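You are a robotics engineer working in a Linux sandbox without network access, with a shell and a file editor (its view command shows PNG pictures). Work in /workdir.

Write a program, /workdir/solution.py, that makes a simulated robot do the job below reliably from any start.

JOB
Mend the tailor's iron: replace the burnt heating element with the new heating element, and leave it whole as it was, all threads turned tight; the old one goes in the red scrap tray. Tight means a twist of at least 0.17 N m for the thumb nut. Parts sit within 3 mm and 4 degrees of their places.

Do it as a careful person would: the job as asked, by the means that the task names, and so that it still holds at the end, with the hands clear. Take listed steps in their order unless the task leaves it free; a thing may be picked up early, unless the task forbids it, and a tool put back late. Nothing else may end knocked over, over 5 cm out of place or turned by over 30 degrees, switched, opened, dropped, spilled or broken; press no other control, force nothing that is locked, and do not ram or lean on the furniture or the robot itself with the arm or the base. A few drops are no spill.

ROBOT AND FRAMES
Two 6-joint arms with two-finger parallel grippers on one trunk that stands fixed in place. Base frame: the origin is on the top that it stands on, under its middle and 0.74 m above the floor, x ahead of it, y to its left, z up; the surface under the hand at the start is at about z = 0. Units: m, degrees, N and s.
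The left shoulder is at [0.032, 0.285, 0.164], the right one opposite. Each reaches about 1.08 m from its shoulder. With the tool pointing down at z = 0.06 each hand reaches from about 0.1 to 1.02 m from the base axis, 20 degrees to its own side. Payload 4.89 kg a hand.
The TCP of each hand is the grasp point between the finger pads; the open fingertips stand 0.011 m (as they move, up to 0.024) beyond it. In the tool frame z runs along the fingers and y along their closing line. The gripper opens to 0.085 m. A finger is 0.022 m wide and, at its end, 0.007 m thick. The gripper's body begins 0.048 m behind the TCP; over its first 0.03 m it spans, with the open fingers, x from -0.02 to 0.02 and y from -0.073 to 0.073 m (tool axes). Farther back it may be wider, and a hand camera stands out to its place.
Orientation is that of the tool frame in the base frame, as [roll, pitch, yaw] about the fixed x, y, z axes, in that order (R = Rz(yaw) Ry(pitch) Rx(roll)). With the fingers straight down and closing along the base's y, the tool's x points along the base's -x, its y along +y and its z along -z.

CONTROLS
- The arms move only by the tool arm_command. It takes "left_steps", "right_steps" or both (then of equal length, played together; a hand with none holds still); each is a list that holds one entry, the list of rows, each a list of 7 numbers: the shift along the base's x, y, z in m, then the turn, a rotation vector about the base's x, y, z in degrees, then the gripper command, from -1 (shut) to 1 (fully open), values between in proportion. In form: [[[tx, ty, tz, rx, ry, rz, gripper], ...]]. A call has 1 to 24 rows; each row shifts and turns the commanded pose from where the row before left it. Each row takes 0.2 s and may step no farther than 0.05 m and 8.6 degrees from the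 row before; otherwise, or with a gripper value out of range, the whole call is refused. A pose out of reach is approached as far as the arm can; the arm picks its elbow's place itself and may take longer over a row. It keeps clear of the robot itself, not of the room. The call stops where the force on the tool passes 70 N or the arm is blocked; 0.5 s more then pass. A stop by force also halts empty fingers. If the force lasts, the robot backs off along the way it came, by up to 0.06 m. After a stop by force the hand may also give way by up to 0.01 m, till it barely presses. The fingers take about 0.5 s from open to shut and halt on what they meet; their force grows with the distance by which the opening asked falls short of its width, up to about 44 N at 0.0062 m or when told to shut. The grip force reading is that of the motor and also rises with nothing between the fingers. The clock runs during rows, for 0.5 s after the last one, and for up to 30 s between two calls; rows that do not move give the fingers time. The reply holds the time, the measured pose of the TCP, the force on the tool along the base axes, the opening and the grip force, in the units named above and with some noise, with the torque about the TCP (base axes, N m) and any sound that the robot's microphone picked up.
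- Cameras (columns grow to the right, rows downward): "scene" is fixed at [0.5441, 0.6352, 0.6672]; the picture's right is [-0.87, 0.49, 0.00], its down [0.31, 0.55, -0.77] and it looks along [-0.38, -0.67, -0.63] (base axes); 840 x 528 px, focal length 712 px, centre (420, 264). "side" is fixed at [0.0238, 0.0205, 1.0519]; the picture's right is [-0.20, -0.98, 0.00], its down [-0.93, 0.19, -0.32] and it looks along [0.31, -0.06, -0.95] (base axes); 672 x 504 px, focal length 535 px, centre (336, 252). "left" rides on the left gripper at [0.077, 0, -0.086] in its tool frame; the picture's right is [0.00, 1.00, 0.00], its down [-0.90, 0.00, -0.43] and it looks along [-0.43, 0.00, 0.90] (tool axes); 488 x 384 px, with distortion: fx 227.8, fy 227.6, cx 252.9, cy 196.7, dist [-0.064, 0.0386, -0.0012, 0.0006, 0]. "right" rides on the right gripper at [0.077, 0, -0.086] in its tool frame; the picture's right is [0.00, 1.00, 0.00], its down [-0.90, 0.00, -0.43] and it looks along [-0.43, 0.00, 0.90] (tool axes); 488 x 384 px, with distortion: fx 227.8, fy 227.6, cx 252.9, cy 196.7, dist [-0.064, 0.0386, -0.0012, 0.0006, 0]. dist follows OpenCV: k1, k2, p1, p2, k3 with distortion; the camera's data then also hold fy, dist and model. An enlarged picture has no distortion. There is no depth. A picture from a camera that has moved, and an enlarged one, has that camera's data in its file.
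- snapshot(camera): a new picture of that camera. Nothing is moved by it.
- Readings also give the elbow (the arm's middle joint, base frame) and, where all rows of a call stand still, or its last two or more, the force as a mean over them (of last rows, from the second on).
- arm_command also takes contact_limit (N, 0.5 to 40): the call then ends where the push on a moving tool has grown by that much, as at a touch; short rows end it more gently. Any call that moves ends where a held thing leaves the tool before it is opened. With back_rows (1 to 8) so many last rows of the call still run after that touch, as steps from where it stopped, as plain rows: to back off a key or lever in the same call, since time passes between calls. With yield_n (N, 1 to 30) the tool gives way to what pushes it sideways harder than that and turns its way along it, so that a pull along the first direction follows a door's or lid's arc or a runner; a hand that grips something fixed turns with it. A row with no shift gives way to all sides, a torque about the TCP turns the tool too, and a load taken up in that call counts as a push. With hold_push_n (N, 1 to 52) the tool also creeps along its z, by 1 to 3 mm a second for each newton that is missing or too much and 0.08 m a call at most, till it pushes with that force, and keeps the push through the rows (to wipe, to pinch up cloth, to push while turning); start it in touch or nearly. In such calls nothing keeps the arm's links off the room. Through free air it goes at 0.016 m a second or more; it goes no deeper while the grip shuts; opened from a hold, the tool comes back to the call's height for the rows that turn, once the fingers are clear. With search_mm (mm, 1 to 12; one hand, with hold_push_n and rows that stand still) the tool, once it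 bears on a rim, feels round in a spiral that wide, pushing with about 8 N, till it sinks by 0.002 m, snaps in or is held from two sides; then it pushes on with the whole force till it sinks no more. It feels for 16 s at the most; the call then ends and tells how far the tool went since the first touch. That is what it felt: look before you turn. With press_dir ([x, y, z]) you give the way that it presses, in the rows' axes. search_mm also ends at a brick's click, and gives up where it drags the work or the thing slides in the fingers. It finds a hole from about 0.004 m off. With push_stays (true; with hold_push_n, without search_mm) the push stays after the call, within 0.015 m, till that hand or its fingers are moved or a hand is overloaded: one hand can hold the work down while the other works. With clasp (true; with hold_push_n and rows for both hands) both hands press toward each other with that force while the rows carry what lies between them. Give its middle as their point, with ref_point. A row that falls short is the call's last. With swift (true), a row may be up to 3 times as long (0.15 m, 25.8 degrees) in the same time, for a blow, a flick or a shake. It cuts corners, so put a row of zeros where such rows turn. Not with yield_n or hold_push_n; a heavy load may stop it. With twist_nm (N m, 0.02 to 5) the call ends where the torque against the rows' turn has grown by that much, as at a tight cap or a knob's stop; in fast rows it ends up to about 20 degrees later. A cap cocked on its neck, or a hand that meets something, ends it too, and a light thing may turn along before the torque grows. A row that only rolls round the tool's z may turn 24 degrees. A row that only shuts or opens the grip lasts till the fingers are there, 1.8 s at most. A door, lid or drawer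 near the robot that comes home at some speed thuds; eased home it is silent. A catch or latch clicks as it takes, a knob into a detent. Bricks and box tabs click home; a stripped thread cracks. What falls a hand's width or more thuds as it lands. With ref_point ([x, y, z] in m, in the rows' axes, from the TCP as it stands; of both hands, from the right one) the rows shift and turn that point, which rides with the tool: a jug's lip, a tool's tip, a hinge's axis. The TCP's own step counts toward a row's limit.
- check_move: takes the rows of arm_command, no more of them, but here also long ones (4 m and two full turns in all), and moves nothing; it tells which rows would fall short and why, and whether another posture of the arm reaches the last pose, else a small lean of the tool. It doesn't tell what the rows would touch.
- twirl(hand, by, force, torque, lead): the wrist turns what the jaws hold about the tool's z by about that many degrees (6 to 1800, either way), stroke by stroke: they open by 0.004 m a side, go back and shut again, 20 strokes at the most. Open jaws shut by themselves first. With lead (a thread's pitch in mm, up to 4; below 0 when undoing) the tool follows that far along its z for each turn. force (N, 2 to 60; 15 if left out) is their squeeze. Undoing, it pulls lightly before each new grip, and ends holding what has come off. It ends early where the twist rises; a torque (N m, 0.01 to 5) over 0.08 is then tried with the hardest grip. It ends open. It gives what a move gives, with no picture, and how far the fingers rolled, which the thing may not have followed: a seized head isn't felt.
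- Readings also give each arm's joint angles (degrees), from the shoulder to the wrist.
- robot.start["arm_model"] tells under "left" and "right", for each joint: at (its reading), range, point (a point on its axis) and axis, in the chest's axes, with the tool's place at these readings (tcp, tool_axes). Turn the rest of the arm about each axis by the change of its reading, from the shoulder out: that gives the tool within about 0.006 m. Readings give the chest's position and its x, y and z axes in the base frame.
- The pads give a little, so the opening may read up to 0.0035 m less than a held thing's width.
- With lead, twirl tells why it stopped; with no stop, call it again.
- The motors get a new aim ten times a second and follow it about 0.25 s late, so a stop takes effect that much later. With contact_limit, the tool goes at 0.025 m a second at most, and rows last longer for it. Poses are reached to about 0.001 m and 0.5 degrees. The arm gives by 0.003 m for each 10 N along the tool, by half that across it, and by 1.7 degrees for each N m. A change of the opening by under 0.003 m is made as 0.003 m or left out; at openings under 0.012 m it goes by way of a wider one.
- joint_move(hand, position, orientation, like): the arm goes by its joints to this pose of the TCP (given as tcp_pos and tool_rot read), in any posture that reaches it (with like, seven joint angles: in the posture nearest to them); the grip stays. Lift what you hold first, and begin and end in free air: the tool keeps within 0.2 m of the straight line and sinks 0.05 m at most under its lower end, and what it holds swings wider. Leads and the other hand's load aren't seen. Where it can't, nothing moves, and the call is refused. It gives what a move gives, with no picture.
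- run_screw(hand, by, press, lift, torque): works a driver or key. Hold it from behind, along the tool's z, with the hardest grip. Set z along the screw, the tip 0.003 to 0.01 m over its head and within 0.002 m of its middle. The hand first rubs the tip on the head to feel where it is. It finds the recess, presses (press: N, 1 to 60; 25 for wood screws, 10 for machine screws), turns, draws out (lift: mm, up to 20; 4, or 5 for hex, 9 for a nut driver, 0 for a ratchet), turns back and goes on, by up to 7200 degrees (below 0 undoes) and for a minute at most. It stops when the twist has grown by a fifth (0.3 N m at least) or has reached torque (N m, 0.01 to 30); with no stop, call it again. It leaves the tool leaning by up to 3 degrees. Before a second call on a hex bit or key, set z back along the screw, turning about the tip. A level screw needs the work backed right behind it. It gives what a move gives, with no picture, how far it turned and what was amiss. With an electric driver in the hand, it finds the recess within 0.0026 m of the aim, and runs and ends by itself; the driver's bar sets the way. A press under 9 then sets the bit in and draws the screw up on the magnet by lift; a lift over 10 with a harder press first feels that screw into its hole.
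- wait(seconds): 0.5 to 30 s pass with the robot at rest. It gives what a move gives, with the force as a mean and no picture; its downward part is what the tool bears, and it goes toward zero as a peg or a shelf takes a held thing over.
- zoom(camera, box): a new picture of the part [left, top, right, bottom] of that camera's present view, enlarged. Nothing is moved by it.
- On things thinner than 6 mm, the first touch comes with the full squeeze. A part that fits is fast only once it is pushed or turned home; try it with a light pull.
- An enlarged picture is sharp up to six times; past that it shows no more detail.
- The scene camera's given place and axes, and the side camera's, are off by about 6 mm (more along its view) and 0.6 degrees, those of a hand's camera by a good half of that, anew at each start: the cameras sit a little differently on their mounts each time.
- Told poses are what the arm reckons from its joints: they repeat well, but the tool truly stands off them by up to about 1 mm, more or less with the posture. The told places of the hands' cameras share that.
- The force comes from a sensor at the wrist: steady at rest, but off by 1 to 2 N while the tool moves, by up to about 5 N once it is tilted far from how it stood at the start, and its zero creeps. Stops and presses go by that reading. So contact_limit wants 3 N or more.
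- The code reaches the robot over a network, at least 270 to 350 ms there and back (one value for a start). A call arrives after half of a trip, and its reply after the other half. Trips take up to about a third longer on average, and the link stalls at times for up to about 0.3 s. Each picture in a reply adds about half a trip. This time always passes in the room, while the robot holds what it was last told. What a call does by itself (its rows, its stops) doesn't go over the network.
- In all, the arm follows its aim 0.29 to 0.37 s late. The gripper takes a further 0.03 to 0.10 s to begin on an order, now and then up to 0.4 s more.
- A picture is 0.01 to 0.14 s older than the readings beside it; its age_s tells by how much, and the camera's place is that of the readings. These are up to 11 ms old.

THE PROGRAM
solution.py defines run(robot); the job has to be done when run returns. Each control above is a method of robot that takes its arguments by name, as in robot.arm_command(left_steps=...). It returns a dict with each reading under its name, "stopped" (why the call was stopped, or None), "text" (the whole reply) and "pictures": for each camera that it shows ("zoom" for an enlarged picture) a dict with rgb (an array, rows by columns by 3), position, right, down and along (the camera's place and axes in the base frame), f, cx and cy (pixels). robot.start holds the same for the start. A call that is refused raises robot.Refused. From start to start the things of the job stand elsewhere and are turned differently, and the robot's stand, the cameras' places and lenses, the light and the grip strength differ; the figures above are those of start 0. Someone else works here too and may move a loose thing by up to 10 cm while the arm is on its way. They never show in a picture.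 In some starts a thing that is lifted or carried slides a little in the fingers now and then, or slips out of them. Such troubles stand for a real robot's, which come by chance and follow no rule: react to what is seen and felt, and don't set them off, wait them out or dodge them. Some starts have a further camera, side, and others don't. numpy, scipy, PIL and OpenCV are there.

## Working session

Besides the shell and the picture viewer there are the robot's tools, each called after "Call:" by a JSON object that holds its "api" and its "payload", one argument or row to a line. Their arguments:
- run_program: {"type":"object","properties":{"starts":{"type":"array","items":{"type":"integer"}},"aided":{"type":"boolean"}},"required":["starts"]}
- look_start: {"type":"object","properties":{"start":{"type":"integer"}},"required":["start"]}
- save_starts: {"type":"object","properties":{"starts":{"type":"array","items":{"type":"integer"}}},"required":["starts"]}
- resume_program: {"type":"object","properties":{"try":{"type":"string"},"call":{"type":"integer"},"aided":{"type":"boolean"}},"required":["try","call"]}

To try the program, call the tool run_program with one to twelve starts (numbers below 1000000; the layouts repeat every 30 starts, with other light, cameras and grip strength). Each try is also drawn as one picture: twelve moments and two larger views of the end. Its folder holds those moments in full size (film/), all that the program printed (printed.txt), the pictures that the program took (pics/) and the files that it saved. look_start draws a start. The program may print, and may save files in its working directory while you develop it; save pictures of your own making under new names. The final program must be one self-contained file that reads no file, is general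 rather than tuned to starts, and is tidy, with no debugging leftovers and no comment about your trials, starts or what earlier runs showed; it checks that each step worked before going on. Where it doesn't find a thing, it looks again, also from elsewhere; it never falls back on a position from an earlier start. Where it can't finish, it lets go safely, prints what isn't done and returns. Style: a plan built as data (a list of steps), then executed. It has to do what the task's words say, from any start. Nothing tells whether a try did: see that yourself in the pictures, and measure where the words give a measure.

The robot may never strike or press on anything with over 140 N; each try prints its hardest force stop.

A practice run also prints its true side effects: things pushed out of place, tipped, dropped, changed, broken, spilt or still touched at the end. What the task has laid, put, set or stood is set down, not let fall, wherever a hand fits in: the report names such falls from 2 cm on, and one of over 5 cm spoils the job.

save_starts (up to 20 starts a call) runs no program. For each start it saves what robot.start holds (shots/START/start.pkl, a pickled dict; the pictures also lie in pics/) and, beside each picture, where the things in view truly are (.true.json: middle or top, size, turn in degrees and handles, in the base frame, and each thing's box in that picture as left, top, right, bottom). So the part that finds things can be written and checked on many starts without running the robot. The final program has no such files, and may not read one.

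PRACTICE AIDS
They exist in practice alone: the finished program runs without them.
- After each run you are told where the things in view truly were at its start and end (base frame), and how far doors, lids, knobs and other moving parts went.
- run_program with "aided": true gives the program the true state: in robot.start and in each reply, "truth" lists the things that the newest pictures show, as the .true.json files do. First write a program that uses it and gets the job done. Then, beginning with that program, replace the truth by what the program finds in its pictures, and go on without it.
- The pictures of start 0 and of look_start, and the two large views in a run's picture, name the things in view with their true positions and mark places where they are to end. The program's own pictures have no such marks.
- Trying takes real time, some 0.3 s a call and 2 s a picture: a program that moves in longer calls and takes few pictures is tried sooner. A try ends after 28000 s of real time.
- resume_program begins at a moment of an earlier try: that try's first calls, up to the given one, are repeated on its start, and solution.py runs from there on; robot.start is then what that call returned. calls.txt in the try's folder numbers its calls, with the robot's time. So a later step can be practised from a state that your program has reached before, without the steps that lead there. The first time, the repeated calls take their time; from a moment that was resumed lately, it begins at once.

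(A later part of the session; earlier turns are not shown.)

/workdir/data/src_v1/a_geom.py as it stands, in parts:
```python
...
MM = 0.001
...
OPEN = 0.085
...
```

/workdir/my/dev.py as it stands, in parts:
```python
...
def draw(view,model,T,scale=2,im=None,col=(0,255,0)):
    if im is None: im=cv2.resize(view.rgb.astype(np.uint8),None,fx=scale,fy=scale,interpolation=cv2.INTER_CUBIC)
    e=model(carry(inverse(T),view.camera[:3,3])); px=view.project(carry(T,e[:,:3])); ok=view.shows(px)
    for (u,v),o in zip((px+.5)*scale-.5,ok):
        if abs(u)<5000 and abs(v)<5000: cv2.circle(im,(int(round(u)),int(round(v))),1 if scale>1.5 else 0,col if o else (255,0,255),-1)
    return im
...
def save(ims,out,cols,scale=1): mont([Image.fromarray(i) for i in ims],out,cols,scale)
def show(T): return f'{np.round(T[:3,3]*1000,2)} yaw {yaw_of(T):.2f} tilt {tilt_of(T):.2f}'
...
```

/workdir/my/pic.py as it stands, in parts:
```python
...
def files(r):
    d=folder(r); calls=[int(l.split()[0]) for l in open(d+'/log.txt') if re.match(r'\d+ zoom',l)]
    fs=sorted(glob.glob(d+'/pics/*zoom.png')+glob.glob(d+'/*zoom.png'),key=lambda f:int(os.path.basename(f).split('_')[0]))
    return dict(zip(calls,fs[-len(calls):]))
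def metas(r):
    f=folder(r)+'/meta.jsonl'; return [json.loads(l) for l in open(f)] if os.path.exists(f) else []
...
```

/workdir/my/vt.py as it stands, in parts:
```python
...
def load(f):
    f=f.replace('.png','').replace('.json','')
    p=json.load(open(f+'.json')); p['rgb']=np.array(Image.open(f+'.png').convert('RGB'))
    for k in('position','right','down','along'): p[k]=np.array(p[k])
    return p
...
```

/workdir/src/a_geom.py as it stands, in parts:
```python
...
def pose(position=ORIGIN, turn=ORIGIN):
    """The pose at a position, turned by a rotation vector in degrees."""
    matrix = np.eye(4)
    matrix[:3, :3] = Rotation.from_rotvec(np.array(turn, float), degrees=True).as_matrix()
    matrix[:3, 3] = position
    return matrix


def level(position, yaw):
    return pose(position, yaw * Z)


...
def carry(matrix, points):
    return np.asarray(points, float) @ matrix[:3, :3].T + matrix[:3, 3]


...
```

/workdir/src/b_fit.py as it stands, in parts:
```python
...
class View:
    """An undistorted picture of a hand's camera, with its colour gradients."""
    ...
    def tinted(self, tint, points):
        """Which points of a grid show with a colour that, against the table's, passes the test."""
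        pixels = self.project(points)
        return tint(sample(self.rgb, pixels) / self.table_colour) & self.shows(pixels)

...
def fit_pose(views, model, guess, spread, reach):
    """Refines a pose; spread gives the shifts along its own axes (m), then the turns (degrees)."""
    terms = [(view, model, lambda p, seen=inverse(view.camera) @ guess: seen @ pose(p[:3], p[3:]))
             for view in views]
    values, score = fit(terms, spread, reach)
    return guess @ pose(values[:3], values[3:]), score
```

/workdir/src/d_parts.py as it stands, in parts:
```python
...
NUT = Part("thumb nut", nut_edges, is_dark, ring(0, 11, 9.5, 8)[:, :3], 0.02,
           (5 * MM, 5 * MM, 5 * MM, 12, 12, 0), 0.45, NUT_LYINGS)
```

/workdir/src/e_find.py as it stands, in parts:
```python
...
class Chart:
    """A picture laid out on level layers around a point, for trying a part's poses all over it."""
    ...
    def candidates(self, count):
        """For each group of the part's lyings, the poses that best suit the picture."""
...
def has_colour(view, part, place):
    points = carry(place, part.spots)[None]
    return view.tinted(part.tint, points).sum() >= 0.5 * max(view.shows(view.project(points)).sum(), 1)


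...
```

```bash
cd /workdir && cat src/f_hand.py src/g_bench.py src/h_nuts.py src/i_steps.py
```

```text
# ------------------------------------------------------------------ the hands

class Trouble(Exception):
    """A step went wrong; it may be tried again."""


class Hand:
    """One arm with its gripper and its camera. aim is the commanded pose, tool the measured one."""

    SAFE_HEIGHT = 0.34

    def __init__(self, robot, side):
        self.robot, self.side = robot, side
        self.outward = 1 if side == "left" else -1
        self.base = np.array(robot.start["arm_model"][side]["point"][0]) * (X + Y)
        self.read(robot.start)
        self.aim, self.opening, self.grip = self.tool, OPEN, None
        self.lens = robot.start["pictures"][side]
        self.mount = inverse(self.tool) @ camera_pose(self.lens)
        self.lens_fix = np.eye(4)

    def read(self, reply):
        self.tool = pose(reply[f"{self.side}_tcp_pos"])
        self.tool[:3, :3] = Rotation.from_euler("xyz", reply[f"{self.side}_tool_rot"], True).as_matrix()
        self.force = np.array(reply[f"{self.side}_force"])
        self.torque = np.array(reply[f"{self.side}_wrist_torque"])
        self.width = reply[f"{self.side}_gripper_width"]

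    def wrist_yaw(self, tool):
        """The tool's yaw, counted so that the wrist gets there without passing its stop."""
        offset = (tool[:3, 3] - self.base)[:2]
        slant = np.arcsin(min(0.133 / np.linalg.norm(offset), 1))
        middle = 180 + np.degrees(np.arctan2(offset[1], offset[0]) + self.outward * slant)
        return middle + wrap(yaw_of(tool) - middle)

    def line(self, start, end, stride=0.03, turn=7.5):
        """Poses on the straight way from start to end, at most a stride and a turn apart."""
        origin, swing = (0, 0, 0), self.wrist_yaw(end) - self.wrist_yaw(start)
        tilt = turn_between(start, level(origin, -swing) @ end)
        shift = end[:3, 3] - start[:3, 3]
        count = int(np.ceil(max(np.linalg.norm(shift) / stride,
                                np.hypot(swing, np.linalg.norm(tilt)) / turn, 1)))
        return [level(start[:3, 3] + share * shift, share * swing) @ pose(turn=share * tilt)
                @ shifted(start, -start[:3, 3]) for share in np.arange(1, count + 1) / count]

    def route(self, stops, **pace):
        return [step for start, end in zip([self.aim, *stops], stops)
                for step in self.line(start, end, **pace)]

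    def steps(self, poses, openings):
        rows = [[*(end[:3, 3] - start[:3, 3]), *turn_between(start, end), 2 * opening / OPEN - 1]
                for start, end, opening in zip([self.aim, *poses], poses, openings)]
        return {f"{self.side}_steps": [np.round(rows, 6).tolist()]}

    def follow(self, poses, openings=None, **limits):
        """Goes through the poses, one a row. Returns why it was stopped, or None."""
        openings = openings or [self.opening] * len(poses)
        for first in range(0, len(poses), 24):
            rows = slice(first, first + 24)
            reply = self.robot.arm_command(**self.steps(poses[rows], openings[rows]), **limits)
            self.read(reply)
            way, self.opening = [self.aim, *poses[rows]], openings[rows][-1]
            self.aim = way[-1]
            if "left the tool" in (reply["stopped"] or ""):
                self.aim = self.tool
                raise Trouble("the part slipped out of the fingers")
            if reply["stopped"]:
                self.aim = self.tool
                if "on the row's line" in reply["stopped"]:
                    self.aim = nearest_on(way, self.tool)
                return reply["stopped"]
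            if any("out of reach" in key for key in reply):
                self.aim = self.tool
                raise Trouble(f"the {self.side} hand fell short of its place")
        return None

    def go(self, *stops, opening=None, **pace):
        """Moves through free air, by way of the stops."""
        self.opening = self.opening if opening is None else opening
        stopped = self.follow(self.route(stops, **pace))
        if stopped:
            raise Trouble(f"the {self.side} hand met something: {stopped}")
        self.aim = blend(self.aim, self.tool, 0.4 if gap(self.aim, self.tool)[0] < 3 * MM else 1)

    def travel(self, target, opening=None):
        """Takes the empty hand to a pose, over the top of what stands on the table."""
        height = max(self.aim[2, 3], target[2, 3])
        if np.linalg.norm((target - self.aim)[:2, 3]) > 0.12:
            height = max(height, self.SAFE_HEIGHT)
        self.go(at_height(self.aim, height), at_height(target, height), target, opening=opening)

    def feel(self, target, force, stride=5 * MM):
        """Moves toward a pose till it touches something. Returns whether it did."""
        return bool(self.follow(self.route([target], stride=stride), contact_limit=force))

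    def set_opening(self, opening):
        self.follow([self.aim] * 2, [opening] * 2)

    def reaches(self, stops):
        way = self.route(stops, stride=0.12, turn=45)
        way = way[::-(len(way) // 24 + 1)][::-1]
        return "fall short" not in self.robot.check_move(
            **self.steps(way, [self.opening] * len(way)))["text"]

    def look(self, point=None, radius=0.0):
        """A picture of all that the camera sees, or of a ball around a point."""
        size = np.array(self.lens["rgb"].shape[1::-1])
        middle, half = size / 2, size / 2
        if point is not None:
            seen = carry(inverse(self.tool @ self.mount), point)
            half = half * np.clip(self.lens["f"] * radius / seen[2] / half[1], 1 / 6, 1)
            middle = [self.lens["cx"], self.lens["cy"]] + self.lens["f"] * seen[:2] / seen[2]
            middle = np.clip(middle, half, size - half)
        box = [round(float(edge)) for edge in (*(middle - half), *(middle + half))]
        reply = self.robot.zoom(camera=self.side, box=box)
        return View(reply["pictures"]["zoom"], self.lens_fix, self.width)

    def withdraw(self):
        self.travel(tool_down(self.base + (0.35, 0, 0.42), 180), OPEN)


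# ------------------------------------------------------------------ the bench and basic skills

SOLE_TOP, BOARD_TOP, TRAY_FLOOR = 0.026, 0.012, 0.004
DECK, STUD_TOP = 0.036, 0.048                  # above the soleplate's top
CARRY_HEIGHT = SOLE_TOP + STUD_TOP + 15 * MM   # of a carried part's underside
HOVER = 0.152                                  # a TCP height that clears the handle
HEEL, TIP = -1, 1


class Bench:
    """The two hands and what is known of where things are."""

    def __init__(self, robot):
        self.hands = {side: Hand(robot, side) for side in ("left", "right")}
        self.working = None
        self.iron = None
        self.places = {}
        self.strokes = {}

    def use(self, side):
        """The hand of that side, with the other one out of its way."""
        if self.working != side:
            self.hands["left" if side == "right" else "right"].withdraw()
            self.working = side
        return self.hands[side]

    def spot(self, along, across, height):
        """A level pose at a place given in the iron's frame, at a height over the table."""
        return at_height(self.iron @ pose((along, across, 0)), height)

    def nut_seat(self, end):
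        """The pose of a tight nut, its x pointing away from the handle."""
        return self.iron @ level((end * STUD_X * MM, 0, DECK), 90 - 90 * end)


@dataclass(frozen=True)
class Grip:
    part: Part
    tool: np.ndarray         # the tool's pose in the part's frame
    width: float
    clearance: float         # how much wider the fingers open to come and go


def grip_on(part, tip_height, width, clearance, yaw=0.0, lean=0.0):
    """A grip with the fingertips at a height over the part's underside."""
    tips = tip_height + 11 * MM * np.sin(np.radians(abs(lean)))
    return Grip(part, backed(tool_down(tips * Z, yaw, lean), 23 * MM), width, clearance)


def backed(tool, distance):
    return tool @ pose(-distance * Z)


def overlook(hand, point):
    """Takes a wide picture of the table around a point."""
    closeness = np.clip((0.45 - np.linalg.norm((point - hand.base)[:2])) / 0.2, 0, 1)
    hand.travel(tool_down((point[0] + 0.12 * closeness, point[1], 0.37), 180, 15 * closeness), OPEN)
    return hand.look()


def search(hand, name, near, finder):
    """Looks for a thing from above a point, and from around it if need be."""
    for offset in ((0, 0), (0, 0.15), (0, -0.15), (0.1, 0), (-0.08, 0)):
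        point = near + np.array([*offset, 0])
        place = finder(overlook(hand, point), point)
        if place is not None:
            return place
    raise Trouble(f"the {name} is nowhere to be seen")


def search_part(hand, part, near, heights, radius=0.25):
    return search(hand, part.name, near, lambda view, point: locate(view, part, point, radius, heights))


def inspect(hand, part, guess, spread=None, drops=(0,)):
    """The exact pose of a part from where the hand is, or None if it is not near the guess."""
    view = hand.look(carry(guess, 0.012 * Z), part.radius * 0.8 + 8 * MM)
    place, score = refine([view], part, guess, spread or part.spread, drops)
    return place if score >= part.least_score and support(view, part, place)[0] >= 0.3 else None


def approach(hand, grip, guess, distance):
    """Hovers over a part with the fingers ready, and returns where the part is seen from there."""
    for _ in range(3):
        hand.travel(backed(guess @ grip.tool, distance), grip.width + 20 * MM)
        place = inspect(hand, grip.part, guess)
        if place is None:
            raise Trouble(f"the {grip.part.name} is not where it was")
        if gap(place, guess)[0] < 6 * MM:
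            return place
        guess = place
    raise Trouble(f"the {grip.part.name} does not lie still")


def reach_down(hand, grip, place):
    """Comes down along the tool's axis till the open fingers are on both sides of the part."""
    tool = place @ grip.tool
    hover = backed(tool, gap(hand.aim, tool)[0])
    hand.go(hover, opening=grip.width + grip.clearance)
    if hand.feel(tool, 5):
        hand.go(hover)
        raise Trouble(f"the fingers met something beside the {grip.part.name}")


def take(hand, grip, place):
    reach_down(hand, grip, place)
    hand.set_opening(0)
    hand.grip = grip
    check_held(hand)


def check_held(hand):
    if abs(hand.width - hand.grip.width) > 4 * MM:
        raise Trouble(f"the {hand.grip.part.name} is not between the fingers")


def held_place(hand):
    return hand.tool @ inverse(hand.grip.tool)


def bring(hand, *places, stride=0.018):
    """Carries the held part by way of the given poses."""
    hand.go(*(place @ hand.grip.tool for place in places), stride=stride)
    check_held(hand)


def measure_grip(hand, spread=(3 * MM, 3 * MM, 4 * MM, 3, 3, 3)):
    """Sets the grip right by where the camera sees the held part, which may have slid down."""
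    place = inspect(hand, hand.grip.part, held_place(hand), spread, (0, 6 * MM, 12 * MM))
    if place is None:
        raise Trouble(f"the {hand.grip.part.name} is not seen in the hand")
    hand.grip = replace(hand.grip, tool=inverse(place) @ hand.tool)


def let_go(hand, rise):
    hand.set_opening(hand.grip.width + hand.grip.clearance)
    hand.grip = None
    hand.go(backed(hand.aim, rise))


def set_down(hand, place, rise):
    """Lowers the held part till it stands at the place, lets go, and returns where it is seen."""
    part = hand.grip.part
    bring(hand, shifted(place, 18 * MM * Z))
    if not hand.feel(shifted(place, -8 * MM * Z) @ hand.grip.tool, 3, stride=1.5 * MM):
        raise Trouble(f"nothing is felt under the {part.name}")
    let_go(hand, rise)
    place = inspect(hand, part, place)
    if place is None:
        raise Trouble(f"the {part.name} is not where it was put")
    return place


# ------------------------------------------------------------------ the thumb nuts

SWING = 90                  # degrees a stroke; the handle leaves no room for more
RISE = 1 * MM * SWING / 360
NUT_OPENING = 0.032
NUT_GRIP = grip_on(NUT, 3.5 * MM, 0.024, 8 * MM)
TIGHT = 0.26                # N m


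def rolled(tool, angle):
    """The tool turned about its axis, anticlockwise as seen from above."""
    return tool @ pose(turn=-angle * Z)


def roll(tool, angle, rows):
    return [rolled(tool, angle * row / rows) for row in range(1, rows + 1)]


def regrip(hand, tool, press=0.0):
    """Opens, rolls back to the given pose, grips the nut again and presses it down a little."""
    back = roll(hand.aim, wrap(yaw_of(tool) - yaw_of(hand.aim)), 5)
    poses = [hand.aim, *back, tool, tool, shifted(tool, -press * Z)]
    hand.follow(poses, [NUT_OPENING] * 7 + [0, 0])
    hand.grip = NUT_GRIP
    check_held(hand)


def pull(hand, distance, before=()):
    """The downward force on the hand, after the given poses and a rise by a distance."""
    start = before[-1] if before else hand.aim
    hand.follow([*before] + [shifted(start, distance * Z)] * 3)
    return -hand.force[2]


def unscrew(hand, tool):
    """Undoes the nut stroke by stroke. Returns the strokes, with the free nut in the fingers."""
    at_rest = pull(hand, 0)
    for stroke in range(45):
        regrip(hand, rolled(shifted(tool, stroke * RISE * Z), -SWING / 2))
        held_back = pull(hand, 1.5 * MM + RISE, roll(hand.aim, SWING, 4)) - at_rest
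        if held_back < 1.2 and pull(hand, 2 * MM) - at_rest < 2.5:
            return stroke + 1
    raise Trouble("the thumb nut does not come off")


def screw_on(hand, tool, expected):
    """Turns the nut, which rests on the start of its thread, till it is tight."""
    for stroke in range(45):
        regrip(hand, rolled(shifted(tool, -stroke * RISE * Z), SWING / 2), 0.7 * MM)
        if hand.follow(roll(hand.aim, -SWING, 5 if stroke < expected - 4 else 20), twist_nm=TIGHT):
            hand.follow([hand.aim] * 3)
            return stroke + 1
    raise Trouble("the thumb nut does not get tight")


def calibrate(bench, side, end):
    """Finds how the hand's camera truly sits, by rolling it about a nut at two heights."""
    hand = bench.use(side)
    seat = bench.nut_seat(end)
    views = []
    for height, yaws, radius in ((0.30, (-85, 0, 85), 0.11), (HOVER, (85, 0, -85), 0.06)):
        for yaw in yaws:
            hand.travel(tool_down((*seat[:2, 3], height), yaw_of(seat) + yaw), OPEN)
            views.append(hand.look(carry(seat, -0.4 * radius * X), radius))
    lens_fix, iron, score = np.eye(4), bench.iron, 0.0
    for reach in (9 * MM, 4 * MM):
        terms = [(view, CLOSED_IRON.edges, lambda p, view=view: inverse(
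            view.told @ lens_fix @ pose(p[:3], p[3:6])) @ iron @ pose(p[6:9], p[9:])) for view in views]
        values, score = fit(terms, [4 * MM] * 3 + [0.4] * 3 + [5 * MM, 5 * MM, 0, 0.1, 0.1, 2], reach)
        lens_fix, iron = lens_fix @ pose(values[:3], values[3:6]), iron @ pose(values[6:9], values[9:])
    if score < CLOSED_IRON.least_score:
        raise Trouble(f"the {side} camera's pictures of the iron do not agree")
    hand.lens_fix, bench.iron = lens_fix, level(iron[:3, 3], yaw_of(iron))


def nut_spot(bench, end):
    along, across, height = (-0.16, 0.0, 0.0) if end == HEEL else (0.132, 0.055, BOARD_TOP)
    return bench.spot(along, across, height) @ level((0, 0, 0), 90 - 90 * end)


def remove_nut(bench, side, end):
    hand, seat = bench.use(side), bench.nut_seat(end)
    place = approach(hand, NUT_GRIP, seat, HOVER - (seat @ NUT_GRIP.tool)[2, 3])
    reach_down(hand, NUT_GRIP, place)
    bench.strokes[end] = unscrew(hand, place @ NUT_GRIP.tool)
    spot = nut_spot(bench, end)
    bring(hand, at_height(held_place(hand), CARRY_HEIGHT - 6 * MM), stride=4 * MM)
    bring(hand, at_height(spot, CARRY_HEIGHT - 6 * MM))
    bench.places[end] = set_down(hand, spot, 0.06)
    hand.go(at_height(hand.aim, HOVER))


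def stud_edges(eye):
    return np.vstack([ring(0, 12, 2, 20), flanks((0, 0, 2), (0, 0, 10), 3, eye, 0.7)])


def find_stud(hand, seat):
    """The seat of a nut, set right by a close look at its stud."""
    view = hand.look(carry(seat, 0.01 * Z), 0.012)
    fits = [fit_pose([view], stud_edges, seat @ pose((x * MM, y * MM, 0)), NUT.spread, 1.2 * MM)
            for x in range(-3, 4) for y in range(-3, 4)]
    place, score = max(fits, key=lambda result: result[1])
    if score < 0.4:
        raise Trouble("the stud is not seen")
    return place


def fit_nut(bench, side, end):
    hand = bench.use(side)
    hand.travel(at_height(bench.nut_seat(end) @ NUT_GRIP.tool, HOVER), NUT_GRIP.width + 20 * MM)
    seat = find_stud(hand, bench.nut_seat(end))
    place = approach(hand, NUT_GRIP, bench.places[end], 0.07)
    take(hand, NUT_GRIP, place)
    bring(hand, at_height(place, CARRY_HEIGHT), at_height(seat, CARRY_HEIGHT))
    measure_grip(hand, (2 * MM, 1 * MM, 3 * MM, 0, 0, 0))
    bring(hand, at_height(seat, CARRY_HEIGHT - 10 * MM))
    hand.feel(seat @ hand.grip.tool, 3, stride=1 * MM)
    if held_place(hand)[2, 3] > SOLE_TOP + STUD_TOP - 3 * MM:
        raise Trouble("the thumb nut missed its stud")
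    tool = at_height(seat, held_place(hand)[2, 3]) @ NUT_GRIP.tool
    if screw_on(hand, tool, bench.strokes[end]) < bench.strokes[end] - 4:
        raise Trouble("the thumb nut jammed")
    let_go(hand, HOVER - hand.aim[2, 3])


# ------------------------------------------------------------------ hood and elements

HOOD_GRIP = grip_on(HOOD, 0.060, 0.028, 24 * MM, yaw=180)


def element_grip(part, yaw, lean=0.0):
    """A grip on the terminal block, by its ends (yaw 90 or -90) or by its sides (0 or 180)."""
    return grip_on(part, 6 * MM, 0.036 if yaw % 180 else 0.022, 18 * MM, yaw, lean)


def find_iron(bench):
    for hand in bench.hands.values():
        hand.withdraw()
    iron = search_part(bench.use("left"), CLOSED_IRON, np.array([0.28, 0, 0]), [SOLE_TOP], 0.3)
    bench.iron = level((*iron[:2, 3], SOLE_TOP), yaw_of(iron))


def measure_studs(bench, hand, grip):
    """Sets the iron's pose right, as seen from where the hand will bring a part to it."""
    hand.travel(at_height(bench.iron @ grip.tool, 0.19), OPEN)
    views = [hand.look(bench.iron[:3, 3], 0.12)]
    iron, score = fit_pose(views, sole_edges, bench.iron, (3 * MM, 3 * MM, 0, 0, 0, 1.5), 5 * MM)
    if score < 0.5:
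        raise Trouble("the soleplate is not seen")
    bench.iron = iron


def lift_off(hand):
    """Draws the held part straight up off the studs."""
    if hand.feel(shifted(hand.aim, (CARRY_HEIGHT - SOLE_TOP) * Z), 18, stride=4 * MM):
        raise Trouble(f"the {hand.grip.part.name} sticks on the studs")
    check_held(hand)


def lower_on(bench, hand):
    """Lowers the held part, which hovers over the iron, onto the studs till it lies home."""
    part = hand.grip.part
    measure_grip(hand)
    bring(hand, at_height(bench.iron, CARRY_HEIGHT - 8 * MM))
    hand.feel(shifted(bench.iron, -7 * MM * Z) @ hand.grip.tool, 8, stride=2 * MM)
    measure_grip(hand)
    if held_place(hand)[2, 3] > SOLE_TOP + 3 * MM:
        raise Trouble(f"the {part.name} does not go over the studs")
    let_go(hand, 0.09)
    place = inspect(hand, part, bench.iron)
    if place is None or np.any(np.array(gap(place, bench.iron)) > (3 * MM, 3)):
        raise Trouble(f"the {part.name} does not lie on its seat")


def hood_way(bench):
    """The places by which the hood goes from the iron to where it is parked."""
    return [bench.spot(-0.35, 0.04, CARRY_HEIGHT), bench.spot(-0.38, 0.30, CARRY_HEIGHT)]


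def remove_hood(bench):
    hand = bench.use("left")
    take(hand, HOOD_GRIP, approach(hand, HOOD_GRIP, bench.iron, 0.09))
    lift_off(hand)
    way = hood_way(bench)
    bring(hand, *way)
    measure_grip(hand)
    bench.places[HOOD.name] = set_down(hand, at_height(way[-1], 0), 0.09)


def scrap_element(bench):
    hand, grip = bench.use("left"), element_grip(BURNT, -90)
    tray = search(hand, "tray", bench.spot(-0.26, 0.05, 0)[:3, 3], locate_tray)
    take(hand, grip, approach(hand, grip, bench.iron, 0.1))
    lift_off(hand)
    spot = level((*tray[:2, 3], TRAY_FLOOR), 180 + wrap(2 * yaw_of(tray)) / 2) @ pose(-15 * MM * X)
    above = at_height(spot, CARRY_HEIGHT)
    bring(hand, blend(at_height(bench.iron, CARRY_HEIGHT), above, 0.6), above)
    measure_grip(hand)
    set_down(hand, spot, 0.1)


def element_way(bench, place):
    """The poses by which the new element goes from where it lies to above the studs."""
    lifted = level((*place[:2, 3], CARRY_HEIGHT), yaw_of(place))
    before = bench.spot(0.1, 0.0, CARRY_HEIGHT)
    return [lifted, level(before[:3, 3], yaw_of(place)), before, at_height(bench.iron, CARRY_HEIGHT)]


def choose_grip(bench, hand, place):
    """A grip by which the new element can be both picked up and put in."""
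    for lean in (0, 15, 30):
        for yaw in (90, -90, 0, 180):
            grip = element_grip(NEW, yaw, lean)
            tool = place @ grip.tool
            way = [at_height(tool, hand.aim[2, 3]), backed(tool, 0.1), tool,
                   *(stop @ grip.tool for stop in [*element_way(bench, place), bench.iron])]
            if tool[0, 0] < 0.3 and hand.reaches(way):
                return grip
    raise Trouble("the new element is out of reach")


def fit_element(bench):
    hand = bench.use("right")
    place = search_part(hand, NEW, bench.spot(0.3, 0.02, 0)[:3, 3], [8 * MM])
    grip = choose_grip(bench, hand, place)
    measure_studs(bench, hand, grip)
    place = approach(hand, grip, place, 0.1)
    take(hand, grip, place)
    bring(hand, *element_way(bench, place))
    lower_on(bench, hand)


def fit_hood(bench):
    hand = bench.use("left")
    measure_studs(bench, hand, HOOD_GRIP)
    place = approach(hand, HOOD_GRIP, bench.places[HOOD.name], 0.09)
    take(hand, HOOD_GRIP, place)
    bring(hand, at_height(place, CARRY_HEIGHT), hood_way(bench)[0], at_height(bench.iron, CARRY_HEIGHT))
    lower_on(bench, hand)


def clear_hands(bench):
    for hand in bench.hands.values():
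        hand.withdraw()


PLAN = [
    ("find the iron", find_iron, ()),
    ("calibrate the right camera", calibrate, ("right", TIP)),
    ("calibrate the left camera", calibrate, ("left", HEEL)),
    ("take off the heel nut", remove_nut, ("left", HEEL)),
    ("take off the tip nut", remove_nut, ("right", TIP)),
    ("take off the hood", remove_hood, ()),
    ("put the burnt element in the tray", scrap_element, ()),
    ("put in the new element", fit_element, ()),
    ("put on the hood", fit_hood, ()),
    ("screw on the heel nut", fit_nut, ("left", HEEL)),
    ("screw on the tip nut", fit_nut, ("right", TIP)),
    ("take the hands clear", clear_hands, ()),
]


def run(robot):
    bench = Bench(robot)
    for index, (name, action, arguments) in enumerate(PLAN):
        try:
            action(bench, *arguments)
        except Trouble as trouble:
            print(f"{name}: {trouble}")
            print("Not done:", "; ".join(step[0] for step in PLAN[index:]))
            return
```

```bash
cd /workdir && cat my/debug.py my/t1.py my/dev.py my/pic.py my/resume.sh my/keep.sh; ls data data/r024_start21 | head -80; nproc; free -g
```

```text
# ================================================================== DEV ONLY
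import pickle as _pk, json as _js, traceback as _tb
def _sh(T): return 'None' if T is None else f'{np.round(T[:3,3]*1e3,1).tolist()} y{yaw_of(T):.1f} t{min(tilt_of(T),180-tilt_of(T)):.1f}'
class _Robot:
    def __init__(s,r): s._r=r; s.start=r.start; s.Refused=r.Refused; s.n=0; s.log=open('log.txt','w'); s.t=0
    seen=set()
    def news(s,t):
        k=(t['name'],tuple(t['centre']),t['yaw'],t['tilt']); r=k not in s.seen; s.seen.add(k); return r
    def say(s,*a): print(*a,file=s.log,flush=True)
    def __getattr__(s,name):
        f=getattr(s._r,name)
        def call(**k):
            s.n+=1; st=f(**k); s.t=st.get('time',s.t)
            if name=='arm_command':
                h='left' if 'left_steps' in k else 'right'; R=np.array(k[h+'_steps'][0])
                ex=[l[:150] for l in st['text'].split('\n') if l and not l.startswith(('left_','right_','chest','time','stopped','stops so','hardest')) and 'joints allow' not in l]
                s.say(s.n,st['time'],h[0],len(R),'d',np.round(R[:,:3].sum(0)*1e3,1).tolist(),round(R[:,5].sum()),{a:b for a,b in k.items() if 'steps' not in a} or '','->',np.round(np.array(st[h+'_tcp_pos'])*1e3,1).tolist(),st[h+'_tool_rot'],'F',st[h+'_force'],'T',st[h+'_wrist_torque'],'w',st[h+'_gripper_width'],'j6',st[h+'_joint angles'][-1],(st['stopped'] or '').replace(' hand','').replace('the force on the tool changed by as much as was asked','touch').replace('the commanded pose','cmd').replace('stopped in ','')[:90],ex or '')
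            elif name=='check_move': s.say(s.n,name,st['text'][:260].replace('\n',' '))
            else: s.say(s.n,name,k,' '.join(f"[{t['name'].split()[t['name'][0] in 'its']} {[round(c*1e3) for c in t['centre']]} {t['yaw']:.0f} {t['tilt']}]" for t in st.get('truth',[]) if 'centre' in t and s.news(t)))
            return st
        return call
_R=None
def _wrap(name,fmt):
    f=globals()[name]
    def g(*a,**k):
        r=f(*a,**k); _R.say('   #',name,fmt(r,*a,**k)); return r
    globals()[name]=g
_wrap('refine',lambda r,v,p,g,*a,**k:f'{p.name} {_sh(r[0])} s{r[1]:.2f} sup {np.round(support(v[0],p,r[0]),2)} guess {_sh(g)}')
_wrap('locate',lambda r,v,p,*a,**k:f'{p.name} {_sh(r)}')
_mg0=measure_grip
def measure_grip(h,*a,**k):
    g=h.grip; _mg0(h,*a,**k); _R.say('   # measure_grip',g.part.name,'moved',_sh(g.tool@inverse(h.grip.tool)))
_wrap('measure_studs',lambda r,b,*a,**k:_sh(b.iron))
_wrap('find_stud',lambda r,h,g,**k:_sh(r)+' guess '+_sh(g))
_look0=Hand.look
def _look(h,*a,**k):
    v=_look0(h,*a,**k); v.n=_R.n; _meta(n=v.n,fix=h.lens_fix.tolist(),w=h.width,tool=h.tool.tolist()); return v
Hand.look=_look
def _meta(**k): open('meta.jsonl','a').write(_js.dumps(k)+'\n')
_ref0=refine
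def refine(v,p,g,*a,**k):
    r=_ref0(v,p,g,*a,**k); _meta(n=v[0].n,part=p.name,T=r[0].tolist(),guess=g.tolist(),s=r[1]); return r
_run0=run
_RESUME=None
def _dump(b):
    return dict(b={k:v for k,v in vars(b).items() if k!='hands'},h={n:{k:(None if k=='grip' else v) for k,v in vars(h).items() if k not in('robot','lens')} for n,h in b.hands.items()})
def run(robot):
    global _R,PLAN,Bench
    _R=_Robot(robot); plan=[]
    for i,(name,action,args) in enumerate(PLAN):
        def act(b,*a,i=i,name=name,action=action):
            _R.say('=====',i,name,'call',_R.n); None
            if not hasattr(_R,f'd{i}_') or 1: open(f'state{i}_{_R.n}.pkl','wb').write(_pk.dumps(_dump(b)))
            try: action(b,*a)
            except Trouble as e: _R.say('!!!!!',e); _R.snapshot(camera='scene'); raise
            if action is calibrate:
                F=b.hands[a[0]].lens_fix; _R.say('   # fix',np.round(F[:3,3]*1e3,2),np.round(turn_between(np.eye(4),F),2),_sh(b.iron))
        _R.__dict__[f'd{i}_']=1
        plan.append((name,act,args))
    if _RESUME:
        first,blob,n0=_RESUME; st=_pk.loads(blob); plan=plan[first:]; _R.n=n0
        def Bench(robot,B=Bench):
            b=B.__new__(B); vars(b).update(st['b']); b.hands={}
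            for n,d in st['h'].items():
                h=Hand.__new__(Hand); vars(h).update(d); h.robot=robot; h.lens=dict(rgb=np.zeros((384,488,3)),f=227.8,cx=252.9,cy=196.7); b.hands[n]=h
            return b
    PLAN=plan[:_STOP]
    _run0(_R)
_STOP=None
from pic import *
import time
ims=[]
for r,r0,p in (('023_start16','014_start16',(.381,.190,0)),('024_start21','014_start21',(.285,.179,0))):
    fix=np.array([m for m in metas(r0) if 'fix' in m][-1]['fix']); F=files(r)
    w=View(load(F[3]),fix,OPEN); tc=w.table_colour
    V={n:View(load(F[n]),fix,.044,tc) for n in F}; print(tc,[np.round(np.median(V[n].rgb,axis=(0,1))) for n in F])
    t=time.time(); L=locate(V[4],NUT,np.array(p)+(.03,-.02,0),.12); print([show(l) for l in L],time.time()-t)
    for pair in ((7,9),(11,13),(9,11)):
        t=time.time(); T=identify([V[n] for n in pair],NUT,L[0]); print(pair,show(T),np.round(carry(T,9*MM*Z)*1e3,1),fit_pose([V[n] for n in pair],NUT.edges,T,NUT.spread,MM)[1],time.time()-t)
    im=draw(V[4],NUT.edges,L[0],1); ims+= [im]+[draw(V[n],NUT.edges,T,1) for n in (9,11)]
save(ims,'/tmp/m.png',3,1)
import sys,glob,json
from PIL import Image
for _f in sorted(glob.glob('/workdir/src/[a-e]_*.py')): exec(compile(open(_f).read(),_f,'exec'))
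from vt import load
from mont import mont
def draw(view,model,T,scale=2,im=None,col=(0,255,0)):
    if im is None: im=cv2.resize(view.rgb.astype(np.uint8),None,fx=scale,fy=scale,interpolation=cv2.INTER_CUBIC)
    e=model(carry(inverse(T),view.camera[:3,3])); px=view.project(carry(T,e[:,:3])); ok=view.shows(px)
    for (u,v),o in zip((px+.5)*scale-.5,ok):
        if abs(u)<5000 and abs(v)<5000: cv2.circle(im,(int(round(u)),int(round(v))),1 if scale>1.5 else 0,col if o else (255,0,255),-1)
    return im
def top(view,T,x0,x1,y0,y1,z,res,grid=10):
    xs=np.arange(x0,x1,res); ys=np.arange(y1,y0,-res); A,B=np.meshgrid(xs,ys)
    im=sample(view.rgb,view.project(carry(T,np.stack([A,B,0*A+z],-1)*MM))).astype(np.uint8)
    if grid:
        for x in np.arange(np.ceil(x0/grid)*grid,x1,grid):
            c=int(round((x-x0)/res)); im[::6,min(c,im.shape[1]-1)]=(0,255,0); cv2.putText(im,f'{x:.0f}',(c+1,10),0,0.35,(255,255,0))
        for y in np.arange(np.ceil(y0/grid)*grid,y1,grid):
            r=min(int(round((y1-y)/res)),im.shape[0]-1); im[r,::6]=(0,255,0); cv2.putText(im,f'{y:.0f}',(0,r-1),0,0.35,(255,255,0))
    return im
def save(ims,out,cols,scale=1): mont([Image.fromarray(i) for i in ims],out,cols,scale)
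def show(T): return f'{np.round(T[:3,3]*1000,2)} yaw {yaw_of(T):.2f} tilt {tilt_of(T):.2f}'
def offsets(views,model,T,reach=1.5*MM,minm=0.3):
    "per matched point: model xyz(mm), back-projected xy at the model z (mm), view index"
    out=[]
    for k,v in enumerate(views):
        pl=inverse(v.camera)@T
        pts,found,nr,mer=match(v,model,pl,reach)
        if not len(pts): continue
        ok=mer>minm; C=inverse(pl); d=np.column_stack([(found-v.centre)/v.focal,np.ones(len(found))])@C[:3,:3].T
        q=C[:3,3]+d*((pts[:,2]-C[2,3])/d[:,2])[:,None]
        out.append(np.column_stack([pts/MM,q[:,:2]/MM,np.full(len(pts),k)])[ok])
    return np.vstack(out)
from dev import *
import re,os
def folder(r): return r if '/' in r else f'/workdir/runs/{r}'
def files(r):
    d=folder(r); calls=[int(l.split()[0]) for l in open(d+'/log.txt') if re.match(r'\d+ zoom',l)]
    fs=sorted(glob.glob(d+'/pics/*zoom.png')+glob.glob(d+'/*zoom.png'),key=lambda f:int(os.path.basename(f).split('_')[0]))
    return dict(zip(calls,fs[-len(calls):]))
def metas(r):
    f=folder(r)+'/meta.jsonl'; return [json.loads(l) for l in open(f)] if os.path.exists(f) else []
def view(r,n):
    m=[m for m in metas(r) if m['n']==n and 'fix' in m]
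    return View(load(files(r)[n]),np.array(m[0]["fix"]),m[0]["w"],np.array(m[0]["tc"]) if m[0].get("tc") else None)
PARTS={p.name:p for p in list(globals().values()) if isinstance(p,Part)}
def overlay(r,n,scale=1):
    v=view(r,n); im=cv2.resize(v.rgb.astype(np.uint8),None,fx=scale,fy=scale)
    for m in metas(r):
        if m['n']==n and m.get('part') in PARTS: draw(v,PARTS[m['part']].edges,np.array(m['T']),scale,im)
    cv2.putText(im,f'{r[-8:]} {n}',(2,12),0,.45,(255,255,0)); return im
if __name__=='__main__':
    a=sys.argv[1:]; cols=int(a.pop(0)); sc=float(a.pop(0)); ims=[]
    if os.path.exists('/tmp/m.png'): os.remove('/tmp/m.png')
    for x in a:
        if not x.isdigit(): r=x
        else: ims.append(overlay(r,int(x)))
    save(ims,'/tmp/m.png',cols,sc)
#!/bin/bash
# resume.sh RUN step [stop] [extra.py]  -> builds dev solution resuming at that plan step; prints the call number
cd /workdir; d=runs/$1; [ -d $d ] || d=data/r$1
python3 - "$d" $2 "${3:-None}" <<'P'
import sys,glob
d,step,stop=sys.argv[1:]; f=sorted(glob.glob(f'{d}/state{step}_*.pkl'),key=lambda f:int(f.split('_')[-1][:-4]))[0]; n=int(f.split('_')[-1][:-4])
open('/tmp/extra.py','w').write(f'_RESUME=({step},{open(f,"rb").read()!r},{n})\n_STOP={stop}\n'); print('call',n)
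P
[ -n "$4" ] && cat $4 >> /tmp/extra.py
my/build.sh dev /tmp/extra.py
#!/bin/bash
# keep.sh 014 : copy logs and zooms of a run to data/
for d in /workdir/runs/$1_*; do t=/workdir/data/r$(basename $d); mkdir -p $t; cp $d/pics/*zoom* $d/log.txt $d/meta.jsonl $d/*.pkl $t/ 2>/dev/null; done
data:
g0
r014_start0
r014_start16
r014_start2
r014_start21
r014_start23
r014_start7
r023_start16
r024_start21
src_v1
v0
v16
v2
v21
v23
v28
v6
v7

data/r024_start21:
307_zoom.json
307_zoom.png
308_zoom.json
308_zoom.png
309_zoom.json
309_zoom.png
311_zoom.json
311_zoom.png
313_zoom.json
313_zoom.png
315_zoom.json
315_zoom.png
317_zoom.json
317_zoom.png
log.txt
meta.jsonl
2
               total        used        free      shared  buff/cache   available
Mem:               3           0           3           0           0           3
Swap:              0           0           0
```

```bash
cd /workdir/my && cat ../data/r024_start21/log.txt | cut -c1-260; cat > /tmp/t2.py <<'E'
import sys; sys.path.insert(0,'/workdir/my')
from pic import *
r,r0='024_start21','014_start21'
fix=np.array([m for m in metas(r0) if 'fix' in m][-1]['fix']); F=files(r)
print(F)
ims=[load(F[n])['rgb'].astype(np.uint8) for n in F]
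save(ims,'/tmp/m.png',3,1)
E
python3 /tmp/t2.py
```

```text
1 710.7 l 4 d [0.0, 0.0, 105.3] 0  -> [239.1, 126.4, 199.6] [179.7, 0.0, 135.9] F [-0.5, 0.3, -0.3] T [-0.02, -0.1, -0.02] w 0.03 j6 -8.2  
2 714.3 l 13 d [60.8, 23.5, 170.2] 44  -> [300.0, 150.0, 369.5] [-179.9, 0.0, 179.9] F [-0.6, -0.3, 0.3] T [0.05, -0.11, -0.01] w 0.0851 j6 26.4  
3 zoom {'camera': 'left', 'box': [0, 0, 488, 384]} [hood [240, 25, 76] -90 0] [nut [285, 179, 11] 65 90] [nut [296, -100, 21] 158 0] [burnt [306, 295, 16] 179 0] [soleplate [240, 15, 43] -90 0] [tray [305, 295, 14] -90 0] [leaflet [521, -29, 133] -100 0]
4 zoom {'camera': 'left', 'box': [167, 45, 370, 205]} 
5 zoom {'camera': 'left', 'box': [228, 93, 309, 157]} 
6 719.7 l 11 d [-15.0, 29.0, -219.8] 0  -> [285.4, 179.1, 149.7] [-180.0, -0.1, 179.9] F [0.2, 0.4, 0.7] T [-0.03, -0.01, 0.01] w 0.0441 j6 22.8  
7 zoom {'camera': 'left', 'box': [212, 139, 293, 203]} [element [281, -240, 7] -90 0]
8 724.1 l 14 d [-0.2, -0.0, 0.1] -90  -> [285.2, 179.2, 149.5] [179.9, 0.0, 90.0] F [0.0, 0.4, 0.3] T [-0.04, -0.03, 0.02] w 0.0445 j6 -67.0  
9 zoom {'camera': 'left', 'box': [211, 139, 293, 203]} 
10 729.9 l 21 d [-0.1, -0.1, -29.8] 135  -> [285.1, 179.1, 119.7] [179.7, 0.0, -135.1] F [-0.3, 0.1, 0.0] T [0.03, -0.09, 0.0] w 0.0441 j6 67.9  
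11 zoom {'camera': 'left', 'box': [211, 149, 292, 213]} 
12 734.2 l 14 d [-0.0, -0.0, -19.9] -90  -> [284.9, 179.2, 100.5] [179.9, -0.1, 135.0] F [-0.4, 0.2, 0.4] T [0.01, -0.09, 0.01] w 0.0441 j6 -21.9  
13 zoom {'camera': 'left', 'box': [211, 159, 293, 223]} [valve [295, 620, 27] -90 0]
{3: '/workdir/runs/024_start21/pics/307_zoom.png', 4: '/workdir/runs/024_start21/pics/308_zoom.png', 5: '/workdir/runs/024_start21/pics/309_zoom.png', 7: '/workdir/runs/024_start21/pics/311_zoom.png', 9: '/workdir/runs/024_start21/pics/313_zoom.png', 11: '/workdir/runs/024_start21/pics/315_zoom.png', 13: '/workdir/runs/024_start21/pics/317_zoom.png'}
```

View /tmp/m.png

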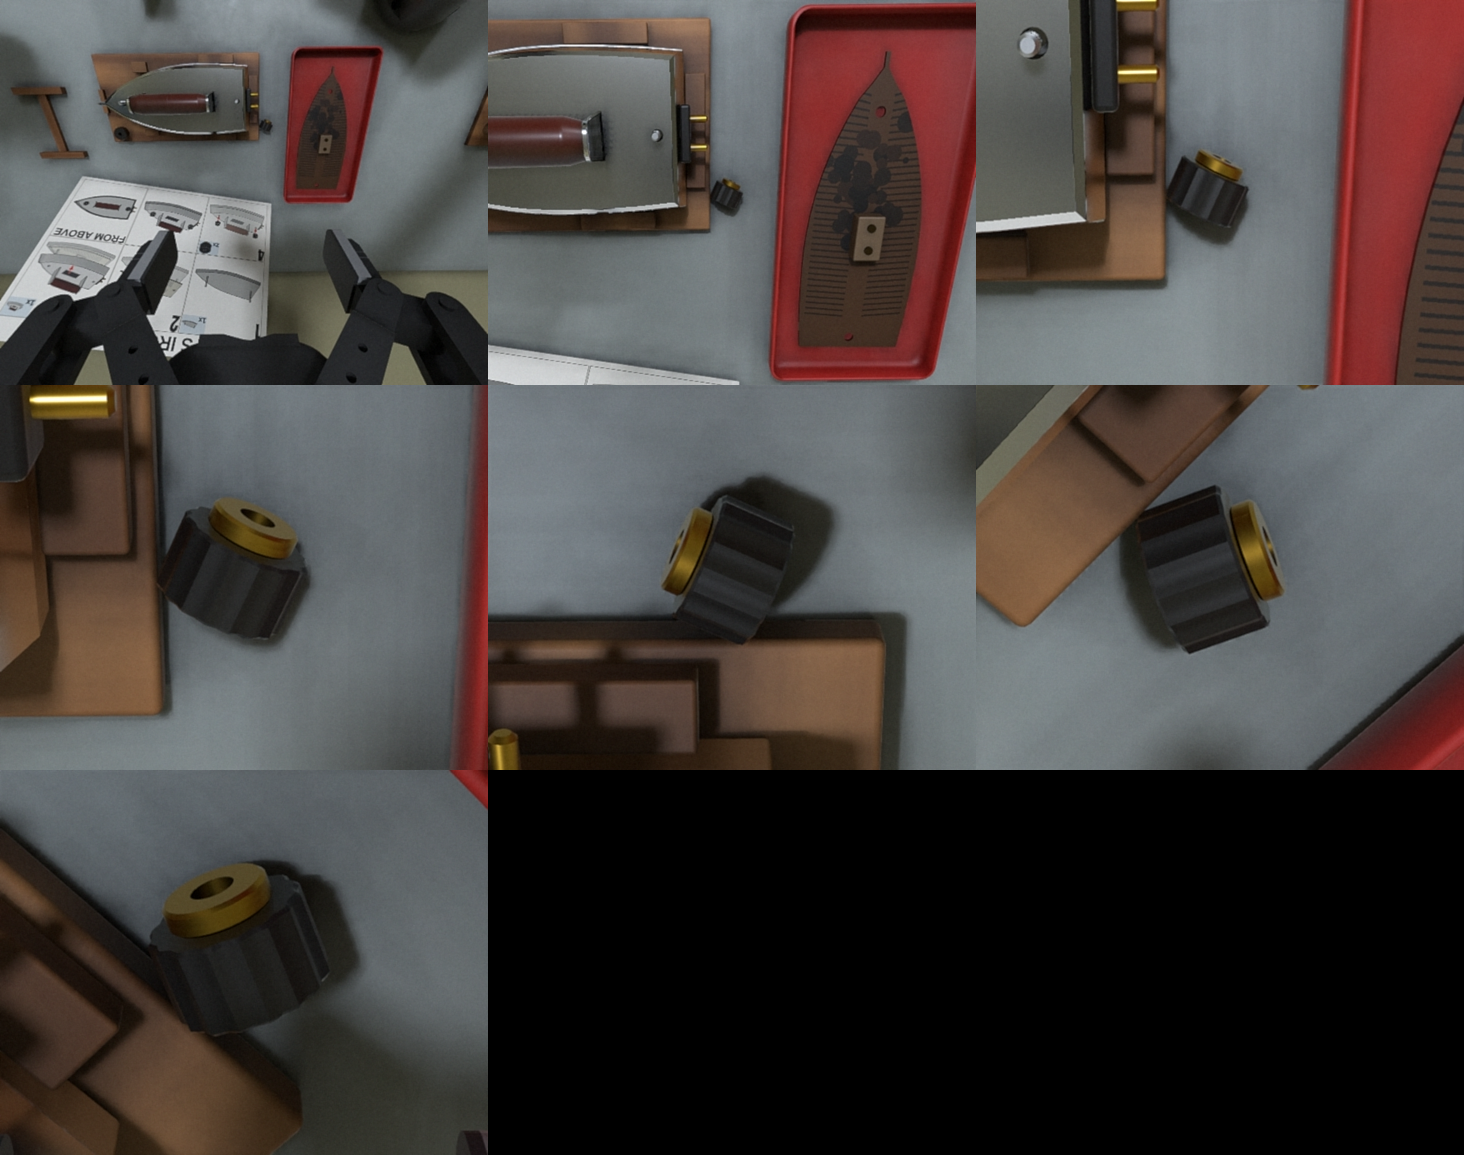

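```bash
cd /workdir/my && cat > /tmp/t2.py <<'E'
import sys; sys.path.insert(0,'/workdir/my')
from pic import *
r,r0='024_start21','014_start21'
fix=np.array([m for m in metas(r0) if 'fix' in m][-1]['fix']); F=files(r)
w=View(load(F[3]),fix,OPEN); tc=w.table_colour
V={n:View(load(F[n]),fix,.044,tc) for n in F}
T=level((.285,.179,.011),-25)@pose(turn=90*Y)@pose(-9*MM*Z)
ims=[]
for n in (4,5,7,9,11,13):
    T2,s=fit_pose([V[n]],NUT.edges,T,NUT.spread,3*MM)
    print(n,show(T2),s,has_colour(V[n],NUT,T), V[n].tinted(NUT.tint,carry(T,NUT.spots)[None]))
    ims.append(draw(V[n],NUT.edges,T,1))
for pair in ((7,9),(11,13),(9,11)):
    T2,s=fit_pose([V[n] for n in pair],NUT.edges,T,NUT.spread,3*MM); print(pair,show(T2),s)
for n in (4,7,9,11):
    c=Chart(V[n],NUT,T[:3,3],0.025 if n>4 else .12)
    for g in c.candidates(2 if n==4 else 1): print(n,np.round(carry(g,9*MM*Z)*1e3,1),np.round(g[:3,2],2))
save(ims,'/tmp/m.png',3,1)
E
python3 /tmp/t2.py
```

```text
4 [277.43 182.68  11.43] yaw 155.67 tilt 90.29 0.5691872909472161 True [[ True  True  True  True  True  True  True  True]]
5 [276.98 182.92  11.08] yaw -24.73 tilt 86.06 0.7603361755478832 True [[ True  True  True  True  True  True  True  True]]
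7 [276.81 183.11  10.34] yaw -25.12 tilt 89.85 0.8806654975868846 True [[ True  True  True  True  True  True  True  True]]
9 [276.64 182.24  10.65] yaw -24.26 tilt 84.96 0.6507520323072666 True [[ True  True  True  True  True  True  True  True]]
11 [276.32 182.8   12.95] yaw -25.57 tilt 85.02 0.872509586675733 True [[ True  True  True  True  True  True  True  True]]
13 [276.83 183.2   10.  ] yaw -24.51 tilt 88.16 0.7903509837188674 True [[ True  True  True  True  True  True  True  True]]
(7, 9) [276.91 182.67   9.8 ] yaw -24.32 tilt 85.94 0.7164796959538177
(11, 13) [276.91 183.52  10.52] yaw -25.36 tilt 85.87 0.7812512545414861
(9, 11) [276.62 182.94  11.81] yaw -25.04 tilt 84.72 0.7668988826812307
4 [285.6 177.8   9. ] [0. 0. 1.]
4 [276.8 175.3  71. ] [0. 0. 1.]
4 [279.3 176.6  71. ] [ 0.  0. -1.]
4 [286.8 177.8   9. ] [ 0.  0. -1.]
4 [293.1 134.1  73. ] [1. 0. 0.]
4 [300.6 132.8  23. ] [1. 0. 0.]
4 [285.6 177.8  25. ] [0.32 0.56 0.77]
4 [276.8 175.3  75. ] [0.32 0.56 0.77]
4 [285.6 179.1  26. ] [-0.32 -0.56 -0.77]
4 [278.1 175.3  76. ] [-0.32 -0.56 -0.77]
7 [281.8 179.1  21. ] [0. 0. 1.]
7 [285.6 181.6  21. ] [ 0.  0. -1.]
7 [281.8 181.6  23. ] [ 0.87 -0.5   0.  ]
7 [280.6 180.3  25. ] [0.32 0.56 0.77]
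7 [283.1 181.6  26. ] [-0.32 -0.56 -0.77]
9 [291.8 186.6   9. ] [0. 0. 1.]
9 [291.8 190.3  21. ] [ 0.  0. -1.]
9 [289.3 184.1  11. ] [0.26 0.97 0.  ]
9 [290.6 186.6  13. ] [0.64 0.   0.77]
9 [289.3 204.1  76. ] [-0.32 -0.56 -0.77]
11 [283.1 175.3  21. ] [0. 0. 1.]
11 [285.6 176.6  21. ] [ 0.  0. -1.]
11 [284.3 175.3  23. ] [-0.5  -0.87  0.  ]
11 [283.1 175.3  25. ] [0.32 0.56 0.77]
11 [286.8 177.8  14. ] [-0.32 -0.56 -0.77]
```

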